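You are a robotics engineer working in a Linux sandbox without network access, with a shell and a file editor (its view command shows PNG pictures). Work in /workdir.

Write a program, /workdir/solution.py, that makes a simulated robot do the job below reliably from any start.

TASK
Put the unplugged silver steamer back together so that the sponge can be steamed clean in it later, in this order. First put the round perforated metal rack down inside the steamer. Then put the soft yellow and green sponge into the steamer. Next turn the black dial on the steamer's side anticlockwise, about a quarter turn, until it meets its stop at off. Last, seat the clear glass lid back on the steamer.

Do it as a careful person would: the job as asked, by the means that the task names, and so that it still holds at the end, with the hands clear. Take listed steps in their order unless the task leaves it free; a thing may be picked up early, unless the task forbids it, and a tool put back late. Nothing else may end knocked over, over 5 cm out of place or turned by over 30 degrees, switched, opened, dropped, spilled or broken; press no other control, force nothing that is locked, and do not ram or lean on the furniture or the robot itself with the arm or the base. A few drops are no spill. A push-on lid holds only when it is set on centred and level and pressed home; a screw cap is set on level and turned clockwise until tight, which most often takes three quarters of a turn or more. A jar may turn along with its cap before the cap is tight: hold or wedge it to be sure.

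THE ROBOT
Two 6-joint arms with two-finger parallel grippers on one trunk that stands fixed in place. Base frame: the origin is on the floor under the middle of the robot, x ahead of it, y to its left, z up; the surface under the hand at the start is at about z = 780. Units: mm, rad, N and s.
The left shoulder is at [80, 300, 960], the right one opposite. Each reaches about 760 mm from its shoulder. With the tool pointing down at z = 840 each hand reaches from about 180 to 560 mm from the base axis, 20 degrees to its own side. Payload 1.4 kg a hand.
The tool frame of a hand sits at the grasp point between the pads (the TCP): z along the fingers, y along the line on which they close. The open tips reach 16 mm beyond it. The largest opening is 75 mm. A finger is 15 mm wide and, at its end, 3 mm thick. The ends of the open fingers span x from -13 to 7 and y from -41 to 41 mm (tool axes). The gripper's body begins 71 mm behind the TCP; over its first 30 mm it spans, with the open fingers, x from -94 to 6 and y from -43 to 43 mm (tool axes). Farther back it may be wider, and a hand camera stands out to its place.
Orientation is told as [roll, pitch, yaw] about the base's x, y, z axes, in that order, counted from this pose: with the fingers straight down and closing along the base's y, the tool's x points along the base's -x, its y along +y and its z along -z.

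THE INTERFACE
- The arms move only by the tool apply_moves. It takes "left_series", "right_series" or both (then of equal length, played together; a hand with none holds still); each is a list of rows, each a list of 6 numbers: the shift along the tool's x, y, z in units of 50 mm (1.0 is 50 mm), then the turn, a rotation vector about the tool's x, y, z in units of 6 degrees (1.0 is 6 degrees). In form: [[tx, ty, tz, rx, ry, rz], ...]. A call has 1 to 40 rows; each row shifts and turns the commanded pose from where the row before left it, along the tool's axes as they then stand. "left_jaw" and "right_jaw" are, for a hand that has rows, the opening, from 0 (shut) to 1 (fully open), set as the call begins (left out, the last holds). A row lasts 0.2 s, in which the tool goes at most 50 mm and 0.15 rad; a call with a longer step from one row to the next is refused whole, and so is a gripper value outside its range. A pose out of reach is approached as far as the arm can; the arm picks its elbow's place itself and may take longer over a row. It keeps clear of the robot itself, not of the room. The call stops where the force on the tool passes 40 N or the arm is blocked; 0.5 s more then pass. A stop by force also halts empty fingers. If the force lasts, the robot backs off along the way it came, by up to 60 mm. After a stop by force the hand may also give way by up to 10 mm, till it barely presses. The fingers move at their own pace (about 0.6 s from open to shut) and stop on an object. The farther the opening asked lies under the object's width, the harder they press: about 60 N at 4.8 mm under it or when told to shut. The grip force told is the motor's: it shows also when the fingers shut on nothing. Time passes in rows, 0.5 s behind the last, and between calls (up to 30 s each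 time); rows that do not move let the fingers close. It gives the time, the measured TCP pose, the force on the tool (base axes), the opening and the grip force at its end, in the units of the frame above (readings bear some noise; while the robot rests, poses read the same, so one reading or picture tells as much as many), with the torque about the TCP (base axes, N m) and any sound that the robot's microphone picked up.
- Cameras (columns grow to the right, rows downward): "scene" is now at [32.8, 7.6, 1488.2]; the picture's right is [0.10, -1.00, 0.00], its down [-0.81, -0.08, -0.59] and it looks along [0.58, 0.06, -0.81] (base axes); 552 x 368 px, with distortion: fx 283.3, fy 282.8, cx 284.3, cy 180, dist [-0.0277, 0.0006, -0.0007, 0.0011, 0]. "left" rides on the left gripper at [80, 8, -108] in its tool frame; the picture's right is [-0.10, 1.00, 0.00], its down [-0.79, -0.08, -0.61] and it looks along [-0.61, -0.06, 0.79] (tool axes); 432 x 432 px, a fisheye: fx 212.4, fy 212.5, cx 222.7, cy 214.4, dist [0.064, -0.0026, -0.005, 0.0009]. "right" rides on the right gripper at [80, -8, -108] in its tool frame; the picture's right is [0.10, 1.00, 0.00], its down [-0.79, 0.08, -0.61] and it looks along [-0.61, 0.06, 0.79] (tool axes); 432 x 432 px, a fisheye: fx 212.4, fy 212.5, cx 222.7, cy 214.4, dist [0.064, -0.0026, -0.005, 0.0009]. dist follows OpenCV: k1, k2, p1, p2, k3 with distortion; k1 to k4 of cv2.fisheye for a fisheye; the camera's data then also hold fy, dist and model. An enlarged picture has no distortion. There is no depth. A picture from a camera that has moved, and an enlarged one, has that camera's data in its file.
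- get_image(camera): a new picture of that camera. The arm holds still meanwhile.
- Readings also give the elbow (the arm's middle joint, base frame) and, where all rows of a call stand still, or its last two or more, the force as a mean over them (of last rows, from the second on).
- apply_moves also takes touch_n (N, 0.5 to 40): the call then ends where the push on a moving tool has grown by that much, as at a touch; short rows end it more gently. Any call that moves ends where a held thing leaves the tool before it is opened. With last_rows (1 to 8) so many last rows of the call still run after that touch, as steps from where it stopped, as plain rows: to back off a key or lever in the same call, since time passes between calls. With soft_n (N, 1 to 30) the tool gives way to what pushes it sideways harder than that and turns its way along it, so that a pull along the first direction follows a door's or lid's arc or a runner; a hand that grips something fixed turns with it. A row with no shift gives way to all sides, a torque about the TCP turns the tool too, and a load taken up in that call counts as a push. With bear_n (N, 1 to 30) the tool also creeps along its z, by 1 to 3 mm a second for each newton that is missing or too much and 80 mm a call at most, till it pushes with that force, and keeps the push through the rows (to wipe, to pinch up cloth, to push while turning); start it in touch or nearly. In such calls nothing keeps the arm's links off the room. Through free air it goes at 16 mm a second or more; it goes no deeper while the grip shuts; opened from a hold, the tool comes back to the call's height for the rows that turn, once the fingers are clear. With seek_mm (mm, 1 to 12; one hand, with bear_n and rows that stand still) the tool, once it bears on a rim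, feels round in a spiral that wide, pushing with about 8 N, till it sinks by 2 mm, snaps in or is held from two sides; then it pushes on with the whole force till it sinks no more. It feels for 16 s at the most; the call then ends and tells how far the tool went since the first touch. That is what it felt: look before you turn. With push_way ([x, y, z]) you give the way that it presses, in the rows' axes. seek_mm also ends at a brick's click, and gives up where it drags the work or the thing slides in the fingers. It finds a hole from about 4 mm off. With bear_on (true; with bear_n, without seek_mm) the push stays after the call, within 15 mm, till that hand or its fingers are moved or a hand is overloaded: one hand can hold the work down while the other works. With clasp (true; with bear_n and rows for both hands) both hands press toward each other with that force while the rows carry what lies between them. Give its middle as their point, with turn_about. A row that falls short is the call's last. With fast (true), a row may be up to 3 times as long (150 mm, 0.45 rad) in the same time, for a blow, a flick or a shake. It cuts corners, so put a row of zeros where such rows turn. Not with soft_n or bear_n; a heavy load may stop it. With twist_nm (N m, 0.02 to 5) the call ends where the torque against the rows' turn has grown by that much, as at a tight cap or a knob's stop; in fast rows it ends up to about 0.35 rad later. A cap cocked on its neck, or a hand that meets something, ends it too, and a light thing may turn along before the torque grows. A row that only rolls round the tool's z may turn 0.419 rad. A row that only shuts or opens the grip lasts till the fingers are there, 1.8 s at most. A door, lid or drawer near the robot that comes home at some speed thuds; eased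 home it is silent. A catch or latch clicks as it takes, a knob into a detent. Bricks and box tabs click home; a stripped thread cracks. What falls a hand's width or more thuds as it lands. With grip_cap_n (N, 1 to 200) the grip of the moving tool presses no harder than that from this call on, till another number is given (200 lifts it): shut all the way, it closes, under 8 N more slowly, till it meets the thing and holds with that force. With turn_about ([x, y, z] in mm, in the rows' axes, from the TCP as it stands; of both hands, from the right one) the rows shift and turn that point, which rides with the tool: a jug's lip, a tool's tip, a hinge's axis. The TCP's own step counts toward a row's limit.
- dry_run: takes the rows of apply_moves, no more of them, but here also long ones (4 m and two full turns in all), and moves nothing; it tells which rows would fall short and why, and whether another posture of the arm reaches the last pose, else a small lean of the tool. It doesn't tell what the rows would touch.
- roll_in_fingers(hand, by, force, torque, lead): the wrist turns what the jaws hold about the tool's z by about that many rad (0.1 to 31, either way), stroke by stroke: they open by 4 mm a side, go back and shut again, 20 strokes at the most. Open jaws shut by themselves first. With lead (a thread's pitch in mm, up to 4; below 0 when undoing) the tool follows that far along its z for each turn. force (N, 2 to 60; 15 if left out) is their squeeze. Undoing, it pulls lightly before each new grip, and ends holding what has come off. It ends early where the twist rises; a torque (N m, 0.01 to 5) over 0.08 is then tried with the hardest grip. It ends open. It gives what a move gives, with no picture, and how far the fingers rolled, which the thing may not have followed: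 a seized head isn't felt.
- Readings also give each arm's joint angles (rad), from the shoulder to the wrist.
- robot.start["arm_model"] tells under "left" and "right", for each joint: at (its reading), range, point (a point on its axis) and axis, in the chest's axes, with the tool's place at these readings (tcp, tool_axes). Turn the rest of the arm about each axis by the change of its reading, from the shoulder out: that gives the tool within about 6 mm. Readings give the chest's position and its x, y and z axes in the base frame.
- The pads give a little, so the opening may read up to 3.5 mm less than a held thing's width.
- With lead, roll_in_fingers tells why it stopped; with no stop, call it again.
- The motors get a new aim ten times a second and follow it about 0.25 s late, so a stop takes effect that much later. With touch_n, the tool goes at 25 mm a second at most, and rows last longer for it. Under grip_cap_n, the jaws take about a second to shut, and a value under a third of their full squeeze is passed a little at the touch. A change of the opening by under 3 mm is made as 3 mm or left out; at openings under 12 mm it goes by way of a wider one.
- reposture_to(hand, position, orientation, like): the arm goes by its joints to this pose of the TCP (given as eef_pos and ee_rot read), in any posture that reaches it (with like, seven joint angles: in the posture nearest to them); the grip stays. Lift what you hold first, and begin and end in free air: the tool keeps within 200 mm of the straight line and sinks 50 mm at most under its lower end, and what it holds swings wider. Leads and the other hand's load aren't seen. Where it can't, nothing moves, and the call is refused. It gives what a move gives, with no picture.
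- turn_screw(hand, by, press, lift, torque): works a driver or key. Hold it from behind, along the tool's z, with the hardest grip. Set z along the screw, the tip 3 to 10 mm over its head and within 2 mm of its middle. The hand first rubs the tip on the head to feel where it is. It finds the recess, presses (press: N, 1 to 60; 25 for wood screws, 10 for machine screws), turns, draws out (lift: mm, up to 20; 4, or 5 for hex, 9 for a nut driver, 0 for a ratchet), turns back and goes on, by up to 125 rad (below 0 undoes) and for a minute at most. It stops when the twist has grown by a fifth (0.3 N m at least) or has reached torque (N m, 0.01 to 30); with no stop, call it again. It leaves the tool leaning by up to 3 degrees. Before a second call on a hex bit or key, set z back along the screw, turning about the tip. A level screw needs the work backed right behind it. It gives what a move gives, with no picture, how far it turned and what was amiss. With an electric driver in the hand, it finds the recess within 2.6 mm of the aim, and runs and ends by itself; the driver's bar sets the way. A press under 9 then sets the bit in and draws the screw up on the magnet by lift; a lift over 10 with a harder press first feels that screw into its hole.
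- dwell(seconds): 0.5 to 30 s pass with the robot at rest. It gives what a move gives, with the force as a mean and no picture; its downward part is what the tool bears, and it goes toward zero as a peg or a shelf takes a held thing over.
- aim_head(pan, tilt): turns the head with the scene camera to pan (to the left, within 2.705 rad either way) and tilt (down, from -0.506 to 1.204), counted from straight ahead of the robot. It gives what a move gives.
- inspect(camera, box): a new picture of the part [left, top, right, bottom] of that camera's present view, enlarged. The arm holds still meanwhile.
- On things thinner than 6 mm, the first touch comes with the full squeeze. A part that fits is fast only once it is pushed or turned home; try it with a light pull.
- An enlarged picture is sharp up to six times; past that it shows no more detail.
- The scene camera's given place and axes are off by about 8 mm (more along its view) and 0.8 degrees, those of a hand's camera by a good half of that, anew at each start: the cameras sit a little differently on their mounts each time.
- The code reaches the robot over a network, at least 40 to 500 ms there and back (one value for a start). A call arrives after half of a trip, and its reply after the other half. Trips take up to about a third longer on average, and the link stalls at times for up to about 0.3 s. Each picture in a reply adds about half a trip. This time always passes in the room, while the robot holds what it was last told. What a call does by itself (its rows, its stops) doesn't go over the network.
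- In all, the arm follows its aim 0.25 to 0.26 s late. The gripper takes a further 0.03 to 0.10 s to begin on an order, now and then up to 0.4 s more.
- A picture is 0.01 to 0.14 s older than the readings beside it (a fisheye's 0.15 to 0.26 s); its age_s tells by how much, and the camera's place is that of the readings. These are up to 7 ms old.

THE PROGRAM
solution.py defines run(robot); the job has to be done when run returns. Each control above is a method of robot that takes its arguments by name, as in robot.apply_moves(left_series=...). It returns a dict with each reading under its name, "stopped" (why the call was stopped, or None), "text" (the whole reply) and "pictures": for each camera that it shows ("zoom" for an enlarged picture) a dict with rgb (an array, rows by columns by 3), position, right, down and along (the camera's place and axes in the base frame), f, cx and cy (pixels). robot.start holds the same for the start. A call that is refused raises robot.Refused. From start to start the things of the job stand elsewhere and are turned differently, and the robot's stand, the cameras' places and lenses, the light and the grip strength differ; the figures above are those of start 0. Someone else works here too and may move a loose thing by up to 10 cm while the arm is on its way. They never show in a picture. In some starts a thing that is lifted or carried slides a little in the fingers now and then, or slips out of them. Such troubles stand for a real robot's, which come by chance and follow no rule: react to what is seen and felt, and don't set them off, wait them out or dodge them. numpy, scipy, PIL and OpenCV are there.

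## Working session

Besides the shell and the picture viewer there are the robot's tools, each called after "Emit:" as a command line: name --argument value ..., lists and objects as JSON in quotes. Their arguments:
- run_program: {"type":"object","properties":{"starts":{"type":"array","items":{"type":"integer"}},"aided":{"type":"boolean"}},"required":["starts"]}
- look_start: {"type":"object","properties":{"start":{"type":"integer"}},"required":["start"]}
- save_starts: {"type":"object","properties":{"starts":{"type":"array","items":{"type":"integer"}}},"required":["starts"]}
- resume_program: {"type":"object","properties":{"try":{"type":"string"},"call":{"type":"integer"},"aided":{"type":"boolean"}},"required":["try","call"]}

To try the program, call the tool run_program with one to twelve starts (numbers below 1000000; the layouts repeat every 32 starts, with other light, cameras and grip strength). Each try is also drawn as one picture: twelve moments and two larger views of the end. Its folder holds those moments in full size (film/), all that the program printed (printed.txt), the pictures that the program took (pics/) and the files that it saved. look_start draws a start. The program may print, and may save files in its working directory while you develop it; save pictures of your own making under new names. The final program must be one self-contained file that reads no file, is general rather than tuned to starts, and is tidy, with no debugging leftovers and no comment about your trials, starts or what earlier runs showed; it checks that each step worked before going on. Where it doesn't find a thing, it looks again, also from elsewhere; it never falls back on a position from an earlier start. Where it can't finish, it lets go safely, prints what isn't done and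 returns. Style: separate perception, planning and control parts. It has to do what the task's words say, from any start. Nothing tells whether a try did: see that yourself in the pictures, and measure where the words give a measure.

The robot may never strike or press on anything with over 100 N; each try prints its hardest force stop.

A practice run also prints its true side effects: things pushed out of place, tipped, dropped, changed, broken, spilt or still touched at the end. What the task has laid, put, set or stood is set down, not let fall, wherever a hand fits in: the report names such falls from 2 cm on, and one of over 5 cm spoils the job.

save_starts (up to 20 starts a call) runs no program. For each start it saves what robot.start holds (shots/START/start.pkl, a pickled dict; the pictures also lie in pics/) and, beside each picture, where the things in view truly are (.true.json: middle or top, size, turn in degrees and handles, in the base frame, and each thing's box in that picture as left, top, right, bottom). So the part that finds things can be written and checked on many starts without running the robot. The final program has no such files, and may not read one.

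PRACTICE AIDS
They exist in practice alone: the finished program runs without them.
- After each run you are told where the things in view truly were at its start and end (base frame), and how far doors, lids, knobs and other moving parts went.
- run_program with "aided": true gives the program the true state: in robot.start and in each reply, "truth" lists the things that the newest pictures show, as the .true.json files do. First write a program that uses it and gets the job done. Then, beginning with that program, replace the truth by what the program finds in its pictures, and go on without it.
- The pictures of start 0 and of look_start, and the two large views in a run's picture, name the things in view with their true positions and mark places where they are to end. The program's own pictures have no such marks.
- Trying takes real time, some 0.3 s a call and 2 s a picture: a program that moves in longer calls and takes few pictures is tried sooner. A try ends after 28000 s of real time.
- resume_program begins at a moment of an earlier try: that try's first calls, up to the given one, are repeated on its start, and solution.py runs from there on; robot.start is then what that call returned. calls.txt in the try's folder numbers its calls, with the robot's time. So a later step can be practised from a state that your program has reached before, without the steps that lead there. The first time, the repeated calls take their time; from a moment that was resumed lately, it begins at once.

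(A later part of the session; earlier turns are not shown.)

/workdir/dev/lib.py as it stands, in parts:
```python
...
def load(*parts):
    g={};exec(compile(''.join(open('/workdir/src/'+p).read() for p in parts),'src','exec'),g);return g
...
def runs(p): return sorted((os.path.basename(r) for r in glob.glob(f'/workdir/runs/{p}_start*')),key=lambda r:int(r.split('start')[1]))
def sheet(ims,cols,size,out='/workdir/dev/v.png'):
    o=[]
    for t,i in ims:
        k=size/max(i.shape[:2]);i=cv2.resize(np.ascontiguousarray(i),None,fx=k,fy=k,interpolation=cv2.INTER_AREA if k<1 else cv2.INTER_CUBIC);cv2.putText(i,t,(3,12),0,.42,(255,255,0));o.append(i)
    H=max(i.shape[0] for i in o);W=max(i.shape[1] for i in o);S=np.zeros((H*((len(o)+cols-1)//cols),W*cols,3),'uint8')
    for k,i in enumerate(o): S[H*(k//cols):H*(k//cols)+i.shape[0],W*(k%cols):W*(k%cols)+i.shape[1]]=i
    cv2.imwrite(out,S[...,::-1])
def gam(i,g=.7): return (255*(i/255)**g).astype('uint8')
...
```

```bash
cd /workdir; cp -r src src_050; ./mk.sh; awk 'length>120{print FILENAME": "FNR": "length}' solution.py; wc -l solution.py; grep -n "open(\|truth\|pickle\|import " solution.py; grep -n "#" solution.py | grep -v "^[0-9]*:# ---\|# ------" ; cp solution.py dev/sol_051.py; cat src/b_see.py src/b_things.py
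```

```text
1894 solution.py
14:import contextlib
15:import math
17:import cv2
18:import numpy as np
19:from scipy.spatial.transform import Rotation
594:        distance[:, -6] -= 8  # the robot keeps its wrist farther from its trunk than the rest
1248:        def likely(view, frames):  # no bias is very large; the rack's shadow has the rack's outline, but is dark
1750:        if hand.read('opening') > Hand.GRIPS['dial'][1]:  # a finger has caught the hub behind the bar


# ---------------------------------------------------------------- perception

class View:
    """A picture with its camera, and maps of its edges."""

    def __init__(self, picture, correction=np.eye(4)):
        self.data = picture
        axes = columns(picture['right'], picture['down'], picture['along'])
        self.camera = correction @ frame(picture['position'], axes)
        self.colour = np.asarray(picture['rgb'], np.float32) / 255
        self.brightness, self.size = self.colour.mean(2), np.array(self.colour.shape[1::-1])
        red, green, blue = np.moveaxis(cv2.GaussianBlur(self.colour, (0, 0), 1.0), 2, 0)
        total = red + green + blue + 0.03
        self.spongy = np.clip(np.minimum(green - blue, 2 * green - red - blue) / total, 0, 0.2) * 5
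        self.pale = np.minimum(np.minimum(red, green), blue) ** 0.5
        self.edges, self.fields = self.find_edges(), {}

    def project(self, points):
        x, y, z = np.moveaxis((points - origin(self.camera)) @ self.camera[:3, :3], -1, 0)
        lens, k = self.data.get('model'), self.data.get('dist')
        if lens == 'fisheye':
            r = np.hypot(x, y) + 1e-9
            angle = np.minimum(np.arctan2(r, z), 1.6)
            scale = angle * np.polyval([*k[::-1], 1], angle ** 2) / r
            x, y = x * scale, y * scale
        else:
            x, y = x / np.maximum(z, 1), y / np.maximum(z, 1)
            if k is not None:
                r2 = np.minimum(x * x + y * y, 4)
                scale = np.polyval([k[4], k[1], k[0], 1], r2) + 2 * (k[2] * y + k[3] * x)
                x, y = x * scale + k[3] * r2, y * scale + k[2] * r2
        f = self.data['f']
        return np.stack([self.data['cx'] + f * x, self.data['cy'] + self.data.get('fy', f) * y], -1).astype(np.float32)

    def sample(self, image, points):
        pixels = self.project(points)
        return cv2.remap(image, pixels[..., 0], pixels[..., 1], cv2.INTER_LINEAR)

    def contrast(self, image, frames, inside, around):
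        """For each frame: how much higher an image reads at some of its points than at others."""
        return self.sample(image, place(frames, inside)).mean(-1) - self.sample(image, place(frames, around)).mean(-1)

    def pixels_per_mm(self, point):
        return self.data['f'] / norm(point - origin(self.camera))

    def find_edges(self):
        """Thin edges, each as the doubled angle of its normal, weighted by how far it stands out of the grain."""
        image = cv2.GaussianBlur(np.sqrt(self.colour + 0.01), (0, 0), 0.9)
        gx, gy = cv2.Sobel(image, -1, 1, 0) / 8, cv2.Sobel(image, -1, 0, 1) / 8
        doubled = ((gx + 1j * gy) ** 2).mean(2)
        strength = np.sqrt(np.abs(doubled))
        gradient = np.sqrt(doubled) * 3e4
        thin = cv2.Canny(gradient.real.astype(np.int16), gradient.imag.astype(np.int16), 1, 1, L2gradient=True) > 0
        grain = 3 * np.median(strength[self.brightness > 0.02]) + 0.002
        doubled *= thin / (strength ** 2 + grain ** 2)
        return np.dstack([doubled.real, doubled.imag]).astype(np.float32)

    def on_edges(self, pixels, normals, blur):
        """About 1 where the picture has an edge through a pixel and square to its normal, about 0 elsewhere."""
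        if blur not in self.fields:
            near, around = (cv2.GaussianBlur(self.edges, (0, 0), width) for width in (blur, 3 * blur + 3))
            self.fields[blur] = (near - around) * (3.4 * blur)
        field = cv2.remap(self.fields[blur], pixels[..., 0], pixels[..., 1], cv2.INTER_LINEAR)
        x, y = np.moveaxis(normals, -1, 0)
        return np.clip(field[..., 0] * (x * x - y * y) + field[..., 1] * 2 * x * y, -0.3, 1)

    def trace(self, frames, outline):
        """For each frame and each stroke of an outline: its pixel, its normal in the picture, whether it shows."""
        start, end = (self.project(place(frames, outline[:, i])) for i in (0, 1))
        eye = ((origin(self.camera) - origin(frames))[:, None] @ frames[:, :3, :3])[:, 0]
        shows = eye @ outline[:, 2].T >= (outline[:, 0] * outline[:, 2]).sum(1)
        return start, (unit(end - start)[..., ::-1] * [1, -1]).astype(np.float32), shows

    def support(self, frames, outline, blur):
        """For each frame: the share of the outline's visible strokes that lie on edges."""
        pixels, normals, shows = self.trace(frames, outline)
        return (self.on_edges(pixels, normals, blur) * shows).sum(-1) / np.maximum(shows.sum(-1), 1)


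def strokes(points, directions):
    """An outline: short strokes along the edges of a thing, each as its two ends and the side it is seen from."""
    return np.stack([points, points + 0.5 * unit(directions), 0 * points], 1)


def seen_from(side, outline):
    return np.stack(np.broadcast_arrays(outline[:, 0], outline[:, 1], side), 1)


def seen_from_inside(outline):
    return seen_from(-unit(outline[:, 0] * [1, 1, 0]), outline)


def ring(radius, height=0.0, count=72, centre=(0, 0, 0), phase=0.0, bulge=0.0):
    """A ring about z; it may bulge toward four corners, as the rims of the steamer and of its lid do."""
    def at(angles):
        return heading(angles) * (radius - bulge * np.cos(4 * angles))[:, None] + Z * height + centre
    angles = np.arange(count) * 2 * math.pi / count + phase
    return strokes(at(angles), at(angles + 0.01) - at(angles - 0.01))


def segment(a, b, count=8):
    return strokes(np.linspace(a, b, count), np.subtract(b, a))


def rectangle(half_x, half_y, centre, rounding=0.0, count=8):
    x, y = X * half_x, Y * half_y
    sides = [(y * side, x - X * rounding) for side in (-1, 1)] + [(x * side, y - Y * rounding) for side in (-1, 1)]
    return np.vstack([segment(centre + middle - half, centre + middle + half, count) for middle, half in sides])


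def disc(radius, height=0.0, count=40):
    """Points spread evenly over a disc."""
    index = np.arange(count)
    return heading(index * 2.4) * radius * np.sqrt((index[:, None] + 0.5) / count) + Z * height


def peaks(view, frames, scores, spacing, count):
    """The best frames that lie at least so many pixels from each other."""
    pixels, scores, best = view.project(origin(frames)), scores.copy(), []
    for _ in range(count):
        index = np.argmax(scores)
        best.append(frames[index])
        scores[norm(pixels - pixels[index]) < spacing] = -np.inf
    return best


def fit(view, outline, guess, reach, depth, turn, cue=None, blurs=(4.0, 2.8, 2.0, 1.3), count=500):
    """Draws an outline onto the picture's edges from many starts at once; returns the best frame and its support.

    The starts lie around the guess: within reach across the line of sight, depth along it, turn about its own axes.
    """
    sight = unit(origin(guess) - origin(view.camera))
    across = unit(np.cross(sight, axis(view.camera, 1)))
    shifts = np.array([across * reach, np.cross(sight, across) * reach, sight * depth])

    def frames(x):
        return moved(guess, x[..., :3] @ shifts, (x[..., 3:] * turn) @ guess[:3, :3].T)

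    points = place(guess, outline[:, 0])[:, None]
    lens = view.project(points + np.eye(3)) - view.project(points)
    x = np.random.default_rng(0).uniform(-1, 1, (count, 6))
    for blur in blurs:
        for _ in range(4):
            T = frames(x)
            pixels, normals, shows = view.trace(T, outline)
            behind, ahead = (np.maximum(view.on_edges(pixels + side * blur * normals, normals, blur), 0) * shows
                             for side in (-0.5, 0.5))
            way = normals[..., :1] * lens[..., 0] + normals[..., 1:] * lens[..., 1]
            lever = place(T, outline[:, 0]) - origin(T)[:, None]
            J = np.dstack([way @ shifts.T, np.cross(lever, way) @ guess[:3, :3] * turn])
            stiffness = (J.transpose(0, 2, 1) * (ahead + behind)[:, None] / 2) @ J + 6 * np.eye(6)
            pull = (blur * (ahead - behind)[:, None] @ J)[:, 0] - 3 * x
            x = np.clip(x + np.linalg.solve(stiffness, pull[..., None])[..., 0], -2, 2)
        scores = view.support(frames(x), outline, blur) - 0.004 * norm(x) ** 2
        x = x[np.argsort(-scores if cue is None else -scores - cue(view, frames(x)))[:len(x) // 3 + 4]]
    return frames(x[0]), float(view.support(frames(x[:1]), outline, blurs[-1])[0])


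def sponge_outline():
    """The far edges of the green top, and on the near sides the seam under the green and the lower edge."""
    parts = []
    for out, along, reach, half in ((X, Y, 46.5, 24), (-X, Y, 46.5, 24), (Y, X, 31.5, 39), (-Y, X, 31.5, 39)):
        for side, middle in ((-out, out * 1.5 + Z * 15.7), (out, Z * 10.4), (out, -out * 0.7 - Z * 14.5)):
            middle = middle + out * reach
            parts.append(seen_from(side, segment(middle - along * half, middle + along * half, 10)))
    return np.vstack(parts)


def handle_outline(out):
    """The outer edge and the ends of the top of a steamer's handle, and the lower edge of its nearer end."""
    above, middle = out + Z * 0.6, out * 132 - Z * 34
    parts = [seen_from(above, segment(middle - X * 31, middle + X * 31, 12))]
    for end in (-X, X):
        top, foot = end * 36 - Z * 30, end * 37 - Z * 44
        parts.append(seen_from(above, segment(top + out * 112, top + out * 128, 6)))
        parts.append(seen_from(end + out * 0.3, segment(foot + out * 108, foot + out * 130, 8)))
    return np.vstack(parts)


RACK_EDGE = ring(RACK_RADIUS, count=90)
HOLE_CENTRES = np.vstack([heading(np.arange(count) * 2 * math.pi / count - rad(17.2)) * radius
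                          for count, radius in ((6, 18), (12, 34), (18, 50), (24, 66))])
RACK_HOLES = np.vstack([ring(4, count=4, centre=centre, phase=i) for i, centre in enumerate(HOLE_CENTRES)])
STEAMER_RIM = np.vstack([ring(107.7, -0.6, bulge=1.5), ring(93.1, -1.7, bulge=1.5)])
STEAMER_OUTLINE = np.vstack([STEAMER_RIM, handle_outline(Y), handle_outline(-Y)])
FINGER_OUTLINE_OFFSET = np.array([1.2, -0.8, -3.3])
LID_RIM = np.vstack([ring(106.6, 13, bulge=1.5), ring(94.2, 16.7, phase=0.04, bulge=1.5),
                     seen_from_inside(ring(87, 6.5, 48, bulge=1.5))])
LID_OUTLINE = np.vstack([LID_RIM, ring(22, 56, 36)])
KNOB_OUTLINE = np.vstack([ring(106.6, 13, 60)[11:50], ring(94.5, 16.7, 60, phase=0.05)[10:50],
                          ring(105.5, 10.8, 60)[22:39], segment([0, -15, 63], [0, 15, 63], 10),
                          *(segment([0, side * r0, z0], [0, side * r1, z1], count) for side in (-1, 1)
                            for r0, z0, r1, z1, count in ((10.8, 40, 10.8, 46, 8), (13.8, 48, 19.8, 51.8, 5),
                                                          (20.8, 53.8, 20.5, 58.5, 10)))])
DIAL_OUTLINE = np.vstack([ring(35.5, -13, 60), ring(15.5, count=30), rectangle(16.2, 4.6, Z * 10, 1.5),
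                          *(segment([7, y, 10], [16, y, 10], 10) for y in (-1.2, 1.2))])


def dark_inside(view, frames):
    return -view.contrast(view.pale, frames, disc(80), ring(101, count=24)[:, 0])


def pale_plate(view, frames):
    return view.contrast(view.pale, frames, disc(76), ring(92, count=24)[:, 0])


def dark_knob(view, frames):
    return -view.contrast(view.pale, frames, disc(17, 56, 12), ring(36, 56, 16)[:, 0])


def white_pointer(view, frames):
    stripe = np.linspace([8, 0, 10], [15, 0, 10], 4)
    return view.contrast(view.pale, frames, stripe, np.vstack([stripe + 3 * Y, stripe - 3 * Y]))


def sponge_colour(view, frames):
    return 0.5 * view.contrast(view.spongy, frames, disc(1, count=24) * [44, 28, 0] + Z * 15, ring(68, 5, 16)[:, 0])


class Shape:
    """How a thing looks: a coarse outline to find it by, a fine one to measure it by, and a cue of its shades.

    The fine outline repeats with the period; the coarse one is tried at so many turns within it.
    An outline as plain as a box's also fits other things, so it may need a least cue to count.
    """

    def __init__(self, coarse, fine, cue, period, turns=1, least_cue=None):
        self.coarse, self.fine, self.period, self.turns = coarse, fine, period, turns
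        self.cue, self.least_cue = cue, least_cue

    def candidates(self, view, height, count=3):
        """The likeliest places of the thing anywhere on the table."""
        x, y = np.meshgrid(np.arange(150.0, 800, 6), np.arange(-600.0, 600, 6))
        frames = frame(np.c_[x.ravel(), y.ravel(), np.full(x.size, height)])
        likely = frames[np.argsort(-self.cue(view, frames))[:1500], None]
        likely = (likely @ turns_about_z(self.period, self.turns)).reshape(-1, 4, 4)
        return peaks(view, likely, view.support(likely, self.coarse, 1.6) + self.cue(view, likely), 15, count)

    def measure(self, view, guess, reach, lean, depth=14.0, turned=False, cue=None):
        """The thing's frame near a guess and its support; with turned, the guess says nothing of its turn."""
        starts = guess @ turns_about_z(self.period, self.turns if turned else 1)
        fits = [fit(view, self.coarse, T, reach, depth, [lean, lean, 0.15], cue, count=300) for T in starts]
        T = max(fits, key=lambda found: found[1])[0]
        if turned:
            frames = T @ turns_about_z(self.period, round(self.period / rad(1.5)))
            T = frames[np.argmax(view.support(frames, self.fine, 2.0))]
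        T, support = fit(view, self.fine, T, 2.0, depth / 2, [lean / 2, lean / 2, 0.06], None, (2.8, 2.0, 1.3), 60)
        return T, support if self.least_cue is None or self.cue(view, T[None])[0] > self.least_cue else 0.0


SHAPES = {'steamer': Shape(STEAMER_RIM, STEAMER_OUTLINE, dark_inside, math.pi, 6),
          'rack': Shape(RACK_EDGE, np.vstack([RACK_EDGE, RACK_HOLES]), pale_plate, math.pi / 3),
          'sponge': Shape(sponge_outline(), sponge_outline(), sponge_colour, math.pi, 10, least_cue=0.17),
          'lid': Shape(LID_OUTLINE, LID_OUTLINE, dark_knob, math.pi / 2, 3),
          'dial': Shape(DIAL_OUTLINE, DIAL_OUTLINE, None, math.pi),
          'held lid': Shape(LID_RIM, LID_RIM, None, math.pi / 2, 3),
          'knob': Shape(KNOB_OUTLINE, KNOB_OUTLINE, None, 2 * math.pi)}
SHAPES['held rack'] = SHAPES['rack']


def finger_outline(opening):
    edges = (((7, 2.2, 14), (7, 7.4, -14), 10), ((7, 11.3, -22), (7, 23, -52), 10),
             ((-9.1, 0, 14), (-27.7, 0, -12), 6), ((7, 0.3, 15.8), (7, 2.2, 15.8), 2))
    return np.vstack([segment((a + Y * opening / 2) * [1, side, 1], (b + Y * opening / 2) * [1, side, 1], count)
                      for side in (-1, 1) for a, b, count in edges])


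def mount_error(view, tool, opening):
    """The shift, in tool axes, from where a hand camera is said to sit to where its own fingers show it to be."""
    seen, support = fit(view, finger_outline(opening), tool, 6.0, 6.0, 0.0)
    return FINGER_OUTLINE_OFFSET - origin(np.linalg.inv(tool) @ seen), support


def levelling(camera, rack):
    """The correction of the scene camera that makes the rack, as it was seen, stand level on the table."""
    turn = rotation(np.cross(axis(rack, 2), Z))
    sight = turn @ (origin(rack) - origin(camera))
    way = unit(sight) - Z
    shift = way * (RESTING_Z['rack'] - origin(camera)[2] - sight[2]) / way[2]
    return frame(origin(camera) + shift, turn) @ frame(-origin(camera))


def upright(T, height):
    return frame(origin(T) * [1, 1, 0] + Z * height, rotation(Z * azimuth(axis(T, 0))))


def legs_shown(view, rack):
    """How well a view from the side shows legs where the rack's frame has them."""
    outward = heading(np.arange(3) * 2 * math.pi / 3)
    legs = np.vstack([segment(out * 56 - Z * 12, out * 47 - Z * 52, 14) for out in outward])
    across = unit(np.cross(origin(rack) - origin(view.camera), Z))
    shifts = np.arange(-7.0, 7.1, 0.5)[:, None] * across
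    return float(np.max(sum(view.support(moved(rack, shifts + across * side), legs, 1.5) for side in (-2.2, 2.2))) / 2)


def rack_inside(view, steamer):
    """The rack's frame in the steamer, at any lean that it can rest at, found by its holes; and its support."""
    middle = origin(steamer) - Z * (POT_DEPTH - RACK_HEIGHT - 2)
    scale, shade = view.pixels_per_mm(middle), np.log(view.brightness + 0.02)
    spots = np.tanh(12 * (cv2.GaussianBlur(shade, (0, 0), 5.5 * scale) - cv2.GaussianBlur(shade, (0, 0), 2.4 * scale)))

    def on_holes(view, frames):
        return view.sample(spots, place(frames, HOLE_CENTRES)).mean(-1)

    leans = [heading(way) * lean for lean in np.radians(np.arange(0, 57, 7))
             for way in np.linspace(0, 2 * math.pi, 1 + int(45 * lean), endpoint=False)]
    span = np.arange(-21, 22, 3.5)
    shifts = np.array([[x, y, 0] for x in span for y in span])
    starts = []
    for lean in leans:
        near = shifts[norm(shifts) < 9 + 18 * norm(lean)]
        frames = (frame(middle + near, rotation(lean))[:, None] @ turns_about_z(math.pi / 3, 15)).reshape(-1, 4, 4)
        scores = on_holes(view, frames)
        starts.append((scores.max(), frames[np.argmax(scores)]))
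    starts.sort(key=lambda start: -start[0])
    fits = [fit(view, SHAPES['rack'].fine, T, 3.0, 10.0, [0.08, 0.08, 0.05], on_holes, (2.0, 1.3, 1.3), 60)
            for _, T in starts[:8]]
    return max(fits, key=lambda found: found[1])


def sponge_inside(view, steamer):
    """How much of the sponge's colour shows on the rack in the steamer, in areas of the sponge's face."""
    plate = steamer @ frame(-Z * (POT_DEPTH - RACK_HEIGHT - SPONGE_HALF[2]))
    share = (view.sample(view.spongy, place(plate[None], disc(85, count=600))) > 0.4).mean()
    return float(share * math.pi * 85 ** 2 / (4 * SPONGE_HALF[0] * SPONGE_HALF[1]))


def dial_turn(view, dial):
    """The turn of the dial's pointer anticlockwise from level, judged against the zero mark; and its support."""
    fits = [fit(view, DIAL_OUTLINE, dial @ spin(turn), 40.0, 20.0, [0.14, 0.14, 0.14], white_pointer)
            for turn in np.radians(range(-15, 106, 15))]
    bar, support = max(fits, key=lambda found: found[1] + white_pointer(view, found[0][None])[0])
    turns = azimuth(axis(np.linalg.inv(dial) @ bar, 0)) + np.radians(range(-9, 10))
    zero = np.array([0, 27.7, -13])
    digit, beside = zero + ring(1, count=12)[:, 0] * [1.4, 2.3, 0], zero + np.outer([-3.2, 0, 3.2], X)
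    return turns[np.argmax(view.contrast(view.pale, bar @ spin(-turns), digit, beside))], support
```

```bash
cd /workdir; cat src/c_steps.py
```

```text
OUT_OF_REACH = 40.0
RACK_STAND_OFF = 68.0
LID_OVERSHOOT = 5.0


def held(hold, goal):
    """Turns a goal for a held thing's frames into one for the tool's."""
    return lambda T: goal(T @ hold)


def level_goal(point, stiffness=150.0):
    return lambda T: columns(origin(T) - point, stiffness * (axis(T, 2) - Z))


def plan_grasp(planner, goals, seeds, back, up):
    """Of several goals with their costs, the one that is best to reach and to leave.

    Returns its index, the grasp's posture and the posture that stands off from it.
    """
    plans = []
    for index, (goal, cost) in enumerate(goals):
        if plans and cost > min(plan[0] for plan in plans):
            continue
        q, misfit = planner.posture(goal, seeds)
        way, worst = planner.line(q, -back * axis(planner.arm.tool(q), 2) + up * Z)
        plans.append((cost + misfit + worst, misfit, index, q, way[-1]))
    _, misfit, *plan = min(plans, key=lambda plan: plan[0])
    if misfit > OUT_OF_REACH:
        raise Trouble('it is out of reach')
    return plan


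def plan_steamer_place(arms, things):
    """The nearest frame that the steamer can be carried to and where both arms reach down to its floor."""
    x, y = np.meshgrid(*[np.arange(-200.0, 201, 5)] * 2)
    shifts = np.c_[x.ravel(), y.ravel(), np.zeros(x.size)]
    way = moved(things['steamer'], np.multiply.outer(np.linspace(0, 1, 9), shifts))
    cost = norm(shifts) + sum(10 * np.maximum(arm.reach(way[-1]) - DEEP_REACH + 30, 0) for arm in arms)
    for name in things.keys() - {'steamer', 'dial'}:
        room = apart(way, things[name]) - RADIUS[name] - RADIUS['steamer']
        cost += 30 * np.maximum(np.minimum(room[0], 0) - room.min(0), 0)
    return way[-1, np.argmin(cost)]


def rim_goal(steamer, way, dip):
    """The fingers straddle the rim where it faces a way, and dip along it with the camera underneath."""
    point = origin(steamer) + way * (RIM_INNER + RIM_OUTER) / 2 - Z * 12
    return lambda T: columns(origin(T) - point, 120 * (axis(T, 1) - way * np.sign(way[1])),
                             40 * (axis(T, 2)[:, 2] + math.sin(dip)))


def plan_rim_approach(planner, steamer, far, way, seeds):
    """Postures that bring the open fingers down over the rim, dipping no more than they can at the carry's far end."""
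    q = planner.posture(rim_goal(moved(far, Z * 20), way, rad(50)), seeds)[0]
    dip = max(math.asin(-axis(planner.arm.tool(q), 2)[2]), rad(34))
    q, misfit = planner.posture(rim_goal(steamer, way, dip), seeds)
    if misfit > OUT_OF_REACH:
        raise Trouble("the steamer's rim is out of reach")
    return planner.line(q, Z * 50 - 100 * axis(planner.arm.tool(q), 2))[0][::-1] + [q]


def rack_hold(arm, leg, slant=rad(35)):
    """The rack in the fingers: a leg lies so far round from the pinch, its middle at a slant from the tool's z."""
    toward = np.array([math.sin(slant), 0, math.cos(slant)])
    x = np.array([math.sin(leg - slant), 0, -math.cos(leg - slant)])
    up = -arm.side * Y
    return frame(60 * toward, np.c_[x, np.cross(up, x), up])


def pinch_goal(rack, hold, back=0.0, up=0.0):
    """The fingers pinch the plate's edge, one above the other, or stand off from there; they may dip to find room."""
    target = rack @ np.linalg.inv(hold)
    target = moved(target, Z * up - back * axis(target, 2))
    return lambda T: columns(origin(T) - origin(target), 120 * (axis(T, 0) - axis(target, 0)),
                             30 * (axis(T, 2) - axis(target, 2) + 0.1 * Z))


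def plan_rack_grasp(planner, rack):
    """Returns the rack's frame by the leg to grasp it near, its hold, and the grasp's posture."""
    choices = []
    for leg, cost in ((25, 0), (34, 2), (-35, 4), (43, 6), (-44, 8), (55, 16)):
        for turned in rack @ turns_about_z(2 * math.pi, 3):
            hold = rack_hold(planner.arm, rad(leg))
            aside = abs(wrap(azimuth(axis(turned @ np.linalg.inv(hold), 2)) - planner.arm.bearing(origin(rack))))
            choices += [(turned, hold, cost + 3 * aside)] * int(aside < rad(80))
    choices.sort(key=lambda choice: choice[2])
    seeds = planner.arm.seeds(origin(rack), 6, -planner.arm.side * math.pi / 2, 0.3)
    index, grasp, _ = plan_grasp(planner, [(pinch_goal(*c[:2]), c[2]) for c in choices], seeds, RACK_STAND_OFF, 0)
    return *choices[index][:2], grasp


def plan_rack_approach(planner, rack, hold, q):
    """Postures that slide the open fingers, level, from clear of the plate over its edge."""
    path, misfit = planner.track([pinch_goal(rack, hold, back) for back in np.linspace(RACK_STAND_OFF, 0, 5)], q)
    if misfit > OUT_OF_REACH:
        raise Trouble('there is no room for the hand beside the rack')
    return path


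def plan_entry(planner, goal, depth, seeds, near):
    """Postures that lower the load straight down by a depth to a goal in the steamer; and their misfit."""
    hold, steamer = planner.load[1], planner.things['steamer']
    inside = held(hold, lambda T: columns(goal(T), np.maximum(apart(T, steamer) - 65, 0)))
    q, misfit = planner.posture(inside, seeds, near)
    low = planner.arm.tool(q) @ hold

    def raised(lift):
        return held(hold, lambda T: columns((origin(T - low) - Z * lift) * [0.6, 0.6, 1],
                                            60 * (axis(T, 2) - axis(low, 2)), 8 * (axis(T, 0) - axis(low, 0))))

    return planner.track([raised(lift) for lift in range(20, depth + 1, 20)], q)[0][::-1] + [q], misfit


def plan_rack_entry(planner, near=None):
    """The rack goes in nearly on edge, as the hand holds it by its rim, and comes to stand on the steamer's floor."""
    rim = origin(planner.things['steamer'])

    def standing(R):
        lean = tilt(R)
        lowest = origin(R)[:, 2] - RACK_RADIUS * np.sin(np.minimum(lean, math.pi / 2))
        return columns(0.7 * (lowest - rim[2] + POT_DEPTH), 0.2 * (origin(R) - rim)[:, :2], 14 * (lean - rad(60)),
                       57 * np.maximum(lean - rad(82), 0), 12 * (axis(R, 2)[:, 0] + 0.55))

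    return plan_entry(planner, standing, 220, planner.arm.seeds(rim, 12, 0.0, 0.5), near)


def plan_rack_press(planner, rack):
    """Postures that bring the shut fingertips in and press the rack's raised leg down; and how far they stay short."""
    rim, way = origin(planner.things['steamer']), unit(axis(rack, 0) * [1, 1, 0])
    plate = rim - Z * (POT_DEPTH - RACK_HEIGHT)

    def tip(T):
        return origin(T) + 15 * axis(T, 2)

    def pressed(T):
        out, aside, up = np.array([way, np.cross(Z, way), Z]) @ (tip(T) - plate).T
        return columns(0.05 * (out - 48), outside(out, 45, 66), 0.4 * aside, 0.3 * up,
                       200 * np.maximum(axis(T, 2)[:, 2] + 0.55, 0))

    q = planner.posture(pressed, planner.arm.seeds(rim, 16))[0]
    end = tip(planner.arm.tool(q))
    start = origin(rack) + axis(rack, 0) * ((end - rim) @ way) + Z * 15
    above = (start + rim) / 2 * [1, 1, 0] + Z * (rim[2] + 45)
    points = np.vstack([np.linspace(end, start, 5)[1:], np.linspace(start, above, 5)[1:]])
    path = planner.track([lambda T, point=point: (tip(T) - point) * [1, 1, 0.6] for point in points], q)[0]
    return path[::-1] + [q], end[2] - plate[2]


def sponge_hold(dip):
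    """The sponge in the fingers, taken near one end with the tool dipping so much; the rest lies under the camera."""
    return np.linalg.inv(frame([27, 0, 9], tool_axes(0.0, dip)))


def plan_sponge_entry(planner, near=None):
    """The sponge goes in as level as the hand can hold it there, till it bears lightly on the rack."""
    rim = origin(planner.things['steamer'])
    corners = np.array([[x, y, z] for x in (-1, 1) for y in (-1, 1) for z in (-1, 1)]) * SPONGE_HALF
    plate = rim[2] - POT_DEPTH + RACK_HEIGHT

    def lying(S):
        return columns(place(S, corners)[..., 2].min(1) - plate + 6, 0.15 * (origin(S) - rim)[:, :2],
                       8 * axis(S, 0)[:, 2], 30 * axis(S, 1)[:, 2], 80 * np.maximum(tilt(S) - rad(62), 0))

    return plan_entry(planner, lying, 180, planner.arm.seeds(rim, 8, 0.0, 0.4), near)


def dial_goal(dial, turn, off=0.0):
    """The pads lie on the dial's bar as it stands after a turn; the fingers may lean within the bar's plane."""
    bar = dial @ spin(turn)
    tip = np.array([[7.0, 0, 15], [-7, 0, 15], [-24, 0, -8]])

    def goal(T):
        local = np.linalg.inv(bar) @ T
        corners = place(local, tip)
        pad = corners[:, :2].mean(1) - 4 * axis(local, 2)
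        across = axis(local, 1)
        return columns(0.5 * pad[:, 0], pad[:, 1], corners[..., 2].min(1) - 1 - off,
                       120 * across[:, 0], 45 * across[:, 2], 12 * (axis(local, 2) + Z),
                       60 * np.maximum(axis(local, 2)[:, 2] + 0.7, 0), 100 * np.maximum(axis(T, 2)[:, 2] + 0.17, 0))
    return goal


def plan_dial(planner, dial, start):
    """Postures that come in to the dial, those that turn it a little past its stop, and their worst misfit."""
    plans, end = [], DIAL_OFF + rad(12)
    for roll in (-math.pi / 2, math.pi / 2):
        seeds = planner.arm.seeds(origin(dial), 8, roll - start, 0.4)
        q = planner.posture(dial_goal(dial, start), seeds)[0]
        turning, misfit = planner.track([dial_goal(dial, turn) for turn in np.linspace(start, end, 11)], q)
        leaving, worst = planner.track([dial_goal(dial, start, off) for off in (10, 20, 30)], q)
        plans.append((leaving[::-1] + [q], turning, max(misfit, worst)))
    return min(plans, key=lambda plan: plan[2])


def knob_goal(lid, dip):
    """The fingers reach a little past the middle of the lid's knob, from any bearing, with the camera underneath."""
    knob = origin(lid) + axis(lid, 2) * KNOB_HEIGHT
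    return lambda T: columns(origin(T) - axis(T, 2) * [5, 5, 0] - knob, 150 * axis(T, 1)[:, 2],
                             90 * (axis(T, 2)[:, 2] + math.sin(dip)), 90 * (axis(T, 0)[:, 2] + math.cos(dip)))


def plan_lid_hover(planner, hold):
    """The posture that holds the lid level and high, as nearly over the steamer as the arm gets with reach to spare.

    Also returns its misfit.
    """
    above = origin(planner.things['steamer']) + Z * 140

    def high(lid):
        return columns((origin(lid) - above) * [0.2, 0.2, 1], 150 * (axis(lid, 2) - Z))

    q, misfit = planner.posture(held(hold, high), planner.arm.seeds(above, 6, 0.0, 0.4))
    return planner.line(q, -Z * 40)[0][-1], misfit
```

Emit:
run_program --starts '[139,140,141,142,143,144,145,146,147,148,149,150]'

```text
start 139: the program ran to its end; ended at 513 s after 233 calls; force stops 0; side effects: none; picture: runs/051_start139/film.png
truly, at the start (base frame, mm): steaming rack middle [672.0, -274.0, 810.0], turned 171.0 degrees; food steamer middle [581.0, -26.0, 900.0], turned -87.0 degrees; sponge middle [364.0, -299.0, 796.0]; food steamer heat dial middle [466.0, -33.0, 832.0], turned to 120.0 degrees (shut 210.0, open 0.0); food steamer lid middle [525.0, 295.0, 811.0], turned 21.0 degrees
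truly, at the end (base frame, mm): food steamer middle [596.0, -25.0, 900.0], turned -86.0 degrees; food steamer heat dial middle [481.0, -33.0, 832.0], turned to 209.8 degrees (shut 210.0, open 0.0); food steamer lid middle [595.0, -24.0, 1045.0], turned -39.0 degrees
truly, parts that move: food steamer heat dial turns from 210 (shut) to 0 (open) degrees: 120 at the start, 119 to 210 on the way, 209.8 at the end

start 140: the program ran to its end; ended at 539 s after 238 calls; force stops 0; side effects: none; picture: runs/051_start140/film.png
truly, at the start (base frame, mm): steaming rack middle [643.0, -277.0, 810.0], turned 103.0 degrees; food steamer middle [594.0, -11.0, 900.0], turned -24.0 degrees; sponge middle [442.0, -279.0, 796.0]; food steamer heat dial middle [547.0, -116.0, 832.0], turned to 120.0 degrees (shut 210.0, open 0.0); food steamer lid middle [438.0, 294.0, 811.0], turned -87.0 degrees
truly, at the end (base frame, mm): food steamer middle [610.0, -15.0, 900.0], turned -24.0 degrees; food steamer heat dial middle [563.0, -121.0, 832.0], turned to 210.0 degrees (shut 210.0, open 0.0); food steamer lid middle [609.0, -13.0, 1045.0], turned -150.0 degrees
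truly, parts that move: food steamer heat dial turns from 210 (shut) to 0 (open) degrees: 120 at the start, 119.5 to 210 on the way, 210 at the end
turn_dial: a move fell short: out of reach

start 141: the program ran to its end; ended at 369 s after 166 calls; force stops 0; side effects: none; picture: runs/051_start141/film.png
truly, at the start (base frame, mm): steaming rack middle [597.0, -358.0, 810.0], turned 84.0 degrees; food steamer middle [445.0, -47.0, 900.0], turned -142.0 degrees; sponge middle [321.0, -351.0, 796.0]; food steamer heat dial middle [375.0, 44.0, 832.0], turned to 120.0 degrees (shut 210.0, open 0.0); food steamer lid middle [374.0, 239.0, 811.0], turned -89.0 degrees; net mat middle [697.0, -592.0, 782.0], its own corners [[848.0, -730.0, 783.0], [851.0, -457.0, 781.0], [562.0, -439.0, 781.0], [543.0, -727.0, 782.0]], 100% lying open
truly, at the end (base frame, mm): food steamer middle [443.0, -49.0, 900.0], turned -141.0 degrees; food steamer heat dial middle [370.0, 40.0, 832.0], turned to 209.4 degrees (shut 210.0, open 0.0); food steamer lid middle [441.0, -48.0, 1045.0], turned -49.0 degrees
truly, parts that move: food steamer heat dial turns from 210 (shut) to 0 (open) degrees: 120 at the start, 116.1 to 210 on the way, 209.4 at the end

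start 142: the program ran to its end; ended at 549 s after 227 calls; force stops 0; side effects: none; picture: runs/051_start142/film.png
truly, at the start (base frame, mm): steaming rack middle [623.0, -272.0, 810.0], turned 100.0 degrees; food steamer middle [591.0, -8.0, 900.0], turned -100.0 degrees; sponge middle [351.0, -219.0, 796.0]; food steamer heat dial middle [477.0, 12.0, 832.0], turned to 120.0 degrees (shut 210.0, open 0.0); food steamer lid middle [460.0, 304.0, 811.0], turned -103.0 degrees; net mat middle [747.0, -542.0, 782.0], its own corners [[898.0, -680.0, 783.0], [901.0, -407.0, 781.0], [612.0, -389.0, 781.0], [593.0, -677.0, 782.0]], 100% lying open
truly, at the end (base frame, mm): food steamer middle [598.0, -12.0, 900.0], turned -100.0 degrees; food steamer heat dial middle [485.0, 8.0, 832.0], turned to 209.3 degrees (shut 210.0, open 0.0); food steamer lid middle [597.0, -11.0, 1045.0], turned -151.0 degrees
truly, parts that move: food steamer heat dial turns from 210 (shut) to 0 (open) degrees: 120 at the start, 118.4 to 210 on the way, 209.3 at the end

start 143: the program ran to its end; ended at 505 s after 222 calls; force stops 0; side effects: none; picture: runs/051_start143/film.png
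truly, at the start (base frame, mm): steaming rack middle [628.0, -262.0, 810.0], turned -33.0 degrees; food steamer middle [587.0, 40.0, 900.0], turned -72.0 degrees; sponge middle [406.0, -247.0, 796.0]; food steamer heat dial middle [478.0, 4.0, 832.0], turned to 120.0 degrees (shut 210.0, open 0.0); food steamer lid middle [411.0, 327.0, 811.0], turned -180.0 degrees; net mat middle [747.0, -542.0, 782.0], its own corners [[898.0, -680.0, 783.0], [901.0, -407.0, 781.0], [612.0, -389.0, 781.0], [593.0, -677.0, 782.0]], 100% lying open
truly, at the end (base frame, mm): food steamer middle [599.0, 42.0, 900.0], turned -73.0 degrees; food steamer heat dial middle [489.0, 9.0, 832.0], turned to 209.6 degrees (shut 210.0, open 0.0); food steamer lid middle [599.0, 42.0, 1045.0], turned 114.0 degrees
truly, parts that move: food steamer heat dial turns from 210 (shut) to 0 (open) degrees: 120 at the start, 119.5 to 210 on the way, 209.6 at the end

start 144: the program ran to its end; ended at 559 s after 260 calls; force stops 0; side effects: none; picture: runs/051_start144/film.png
truly, at the start (base frame, mm): steaming rack middle [626.0, -234.0, 810.0], turned -106.0 degrees; food steamer middle [603.0, 50.0, 900.0], turned -90.0 degrees; sponge middle [340.0, -209.0, 796.0]; food steamer heat dial middle [488.0, 50.0, 832.0], turned to 120.0 degrees (shut 210.0, open 0.0); food steamer lid middle [394.0, 334.0, 811.0], turned 160.0 degrees; net mat middle [747.0, -492.0, 782.0], its own corners [[898.0, -630.0, 783.0], [901.0, -357.0, 781.0], [612.0, -339.0, 781.0], [593.0, -627.0, 782.0]], 100% lying open
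truly, at the end (base frame, mm): food steamer middle [595.0, 56.0, 900.0], turned -88.0 degrees; food steamer heat dial middle [480.0, 53.0, 832.0], turned to 210.0 degrees (shut 210.0, open 0.0); food steamer lid middle [594.0, 55.0, 1045.0], turned 107.0 degrees
truly, parts that move: food steamer heat dial turns from 210 (shut) to 0 (open) degrees: 120 at the start, 120 to 210 on the way, 210 at the end
put_lid: a move fell short: stopped in row 4 (left hand): the held thing left the tool; the commanded pose is now the measured one

start 145: the program ran to its end; ended at 612 s after 248 calls; force stops 0; side effects: none; picture: runs/051_start145/film.png
truly, at the start (base frame, mm): steaming rack middle [662.0, -306.0, 810.0], turned 3.0 degrees; food steamer middle [607.0, 11.0, 900.0], turned -90.0 degrees; sponge middle [509.0, -347.0, 796.0]; food steamer heat dial middle [492.0, 11.0, 832.0], turned to 120.0 degrees (shut 210.0, open 0.0); food steamer lid middle [494.0, 290.0, 811.0], turned 172.0 degrees
truly, at the end (base frame, mm): food steamer middle [600.0, 16.0, 900.0], turned -89.0 degrees; food steamer heat dial middle [485.0, 15.0, 832.0], turned to 209.6 degrees (shut 210.0, open 0.0); food steamer lid middle [601.0, 16.0, 1045.0], turned 121.0 degrees
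truly, parts that move: food steamer heat dial turns from 210 (shut) to 0 (open) degrees: 120 at the start, 117.5 to 210 on the way, 209.6 at the end

start 146: the program ran to its end; ended at 521 s after 236 calls; force stops 0; side effects: none; picture: runs/051_start146/film.png
truly, at the start (base frame, mm): steaming rack middle [628.0, -223.0, 810.0], turned -52.0 degrees; food steamer middle [603.0, 50.0, 900.0], turned -90.0 degrees; sponge middle [422.0, -299.0, 796.0]; food steamer heat dial middle [488.0, 50.0, 832.0], turned to 120.0 degrees (shut 210.0, open 0.0); food steamer lid middle [372.0, 300.0, 811.0], turned 96.0 degrees; net mat middle [747.0, -492.0, 782.0], its own corners [[898.0, -630.0, 783.0], [901.0, -357.0, 781.0], [612.0, -339.0, 781.0], [593.0, -627.0, 782.0]], 100% lying open
truly, at the end (base frame, mm): food steamer middle [600.0, 53.0, 900.0], turned -90.0 degrees; food steamer heat dial middle [485.0, 54.0, 832.0], turned to 209.9 degrees (shut 210.0, open 0.0); food steamer lid middle [599.0, 52.0, 1045.0], turned 41.0 degrees
truly, parts that move: food steamer heat dial turns from 210 (shut) to 0 (open) degrees: 120 at the start, 117.5 to 210 on the way, 209.9 at the end

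start 147: the program ran to its end; ended at 626 s after 255 calls; force stops 0; side effects: none; picture: runs/051_start147/film.png
truly, at the start (base frame, mm): steaming rack middle [645.0, -337.0, 810.0], turned 6.0 degrees; food steamer middle [589.0, -69.0, 900.0], turned -75.0 degrees; sponge middle [474.0, -373.0, 796.0]; food steamer heat dial middle [477.0, -98.0, 832.0], turned to 120.0 degrees (shut 210.0, open 0.0); food steamer lid middle [398.0, 248.0, 811.0], turned -142.0 degrees
truly, at the end (base frame, mm): food steamer middle [586.0, -74.0, 900.0], turned -77.0 degrees; food steamer heat dial middle [473.0, -100.0, 832.0], turned to 210.0 degrees (shut 210.0, open 0.0); food steamer lid middle [585.0, -75.0, 1045.0], turned 158.0 degrees
truly, parts that move: food steamer heat dial turns from 210 (shut) to 0 (open) degrees: 120 at the start, 118.2 to 210 on the way, 210 at the end
put_rack: a move fell short: stopped in row 7 (left hand): the held thing left the tool; the commanded pose is now the measured one

start 148: the program ran to its end; ended at 527 s after 239 calls; force stops 0; side effects: none; picture: runs/051_start148/film.png
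truly, at the start (base frame, mm): steaming rack middle [633.0, -245.0, 810.0], turned -178.0 degrees; food steamer middle [591.0, 44.0, 900.0], turned -91.0 degrees; sponge middle [483.0, -219.0, 796.0]; food steamer heat dial middle [476.0, 47.0, 832.0], turned to 120.0 degrees (shut 210.0, open 0.0); food steamer lid middle [424.0, 334.0, 811.0], turned 74.0 degrees; net mat middle [747.0, -492.0, 782.0], its own corners [[898.0, -630.0, 783.0], [901.0, -357.0, 781.0], [612.0, -339.0, 781.0], [593.0, -627.0, 782.0]], 100% lying open
truly, at the end (base frame, mm): food steamer middle [596.0, 51.0, 900.0], turned -92.0 degrees; food steamer heat dial middle [481.0, 55.0, 832.0], turned to 210.0 degrees (shut 210.0, open 0.0); food steamer lid middle [594.0, 51.0, 1045.0], turned 27.0 degrees
truly, parts that move: food steamer heat dial turns from 210 (shut) to 0 (open) degrees: 120 at the start, 118.7 to 210 on the way, 210 at the end

start 149: the program ran to its end; ended at 605 s after 244 calls; force stops 0; side effects: none; picture: runs/051_start149/film.png
truly, at the start (base frame, mm): steaming rack middle [611.0, -284.0, 810.0], turned 34.0 degrees; food steamer middle [603.0, 0.0, 900.0], turned -90.0 degrees; sponge middle [355.0, -220.0, 796.0]; food steamer heat dial middle [488.0, 0.0, 832.0], turned to 120.0 degrees (shut 210.0, open 0.0); food steamer lid middle [355.0, 227.0, 811.0], turned 95.0 degrees; net mat middle [747.0, -542.0, 782.0], its own corners [[898.0, -680.0, 783.0], [901.0, -407.0, 781.0], [612.0, -389.0, 781.0], [593.0, -677.0, 782.0]], 100% lying open
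truly, at the end (base frame, mm): food steamer middle [602.0, -2.0, 900.0], turned -91.0 degrees; food steamer heat dial middle [487.0, -1.0, 832.0], turned to 210.0 degrees (shut 210.0, open 0.0); food steamer lid middle [603.0, -3.0, 1045.0], turned 158.0 degrees
truly, parts that move: food steamer heat dial turns from 210 (shut) to 0 (open) degrees: 120 at the start, 119.1 to 210 on the way, 210 at the end

start 150: the program ran to its end; ended at 552 s after 220 calls; force stops 0; side effects: none; picture: runs/051_start150/film.png
truly, at the start (base frame, mm): steaming rack middle [604.0, -294.0, 810.0], turned -98.0 degrees; food steamer middle [549.0, -9.0, 900.0], turned -15.0 degrees; sponge middle [336.0, -316.0, 796.0]; food steamer heat dial middle [520.0, -121.0, 832.0], turned to 120.0 degrees (shut 210.0, open 0.0); food steamer lid middle [442.0, 296.0, 811.0], turned 120.0 degrees; food steamer cord middle [737.0, 61.0, 792.0]; net mat middle [747.0, -542.0, 782.0], its own corners [[898.0, -680.0, 783.0], [901.0, -407.0, 781.0], [612.0, -389.0, 781.0], [593.0, -677.0, 782.0]], 100% lying open
truly, at the end (base frame, mm): food steamer middle [550.0, -10.0, 900.0], turned -15.0 degrees; food steamer heat dial middle [521.0, -121.0, 832.0], turned to 209.8 degrees (shut 210.0, open 0.0); food steamer lid middle [551.0, -11.0, 1045.0], turned 68.0 degrees
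truly, parts that move: food steamer heat dial turns from 210 (shut) to 0 (open) degrees: 120 at the start, 120 to 210 on the way, 209.8 at the end
```

```bash
cd /workdir/dev; cat > ins.py <<'E'
from lib import *
ims=[]
for r in runs(sys.argv[1]):
    hits=[]
    for f in sorted(glob.glob(f'/workdir/runs/{r}/pics/*zoom*.png')):
        c=json.load(open(f[:-4]+'.json'))
        if c['position'][0]>200 and c['position'][2]>1120 and c['along'][2]<-0.7: hits.append(f)
    for f in hits[-2:]: ims.append((r.split('_')[1]+' '+os.path.basename(f)[:3],gam(cv2.imread(f)[...,::-1],.6)))
sheet(ims,6,250)
E
python ins.py 051
```

```text
(no output)
```

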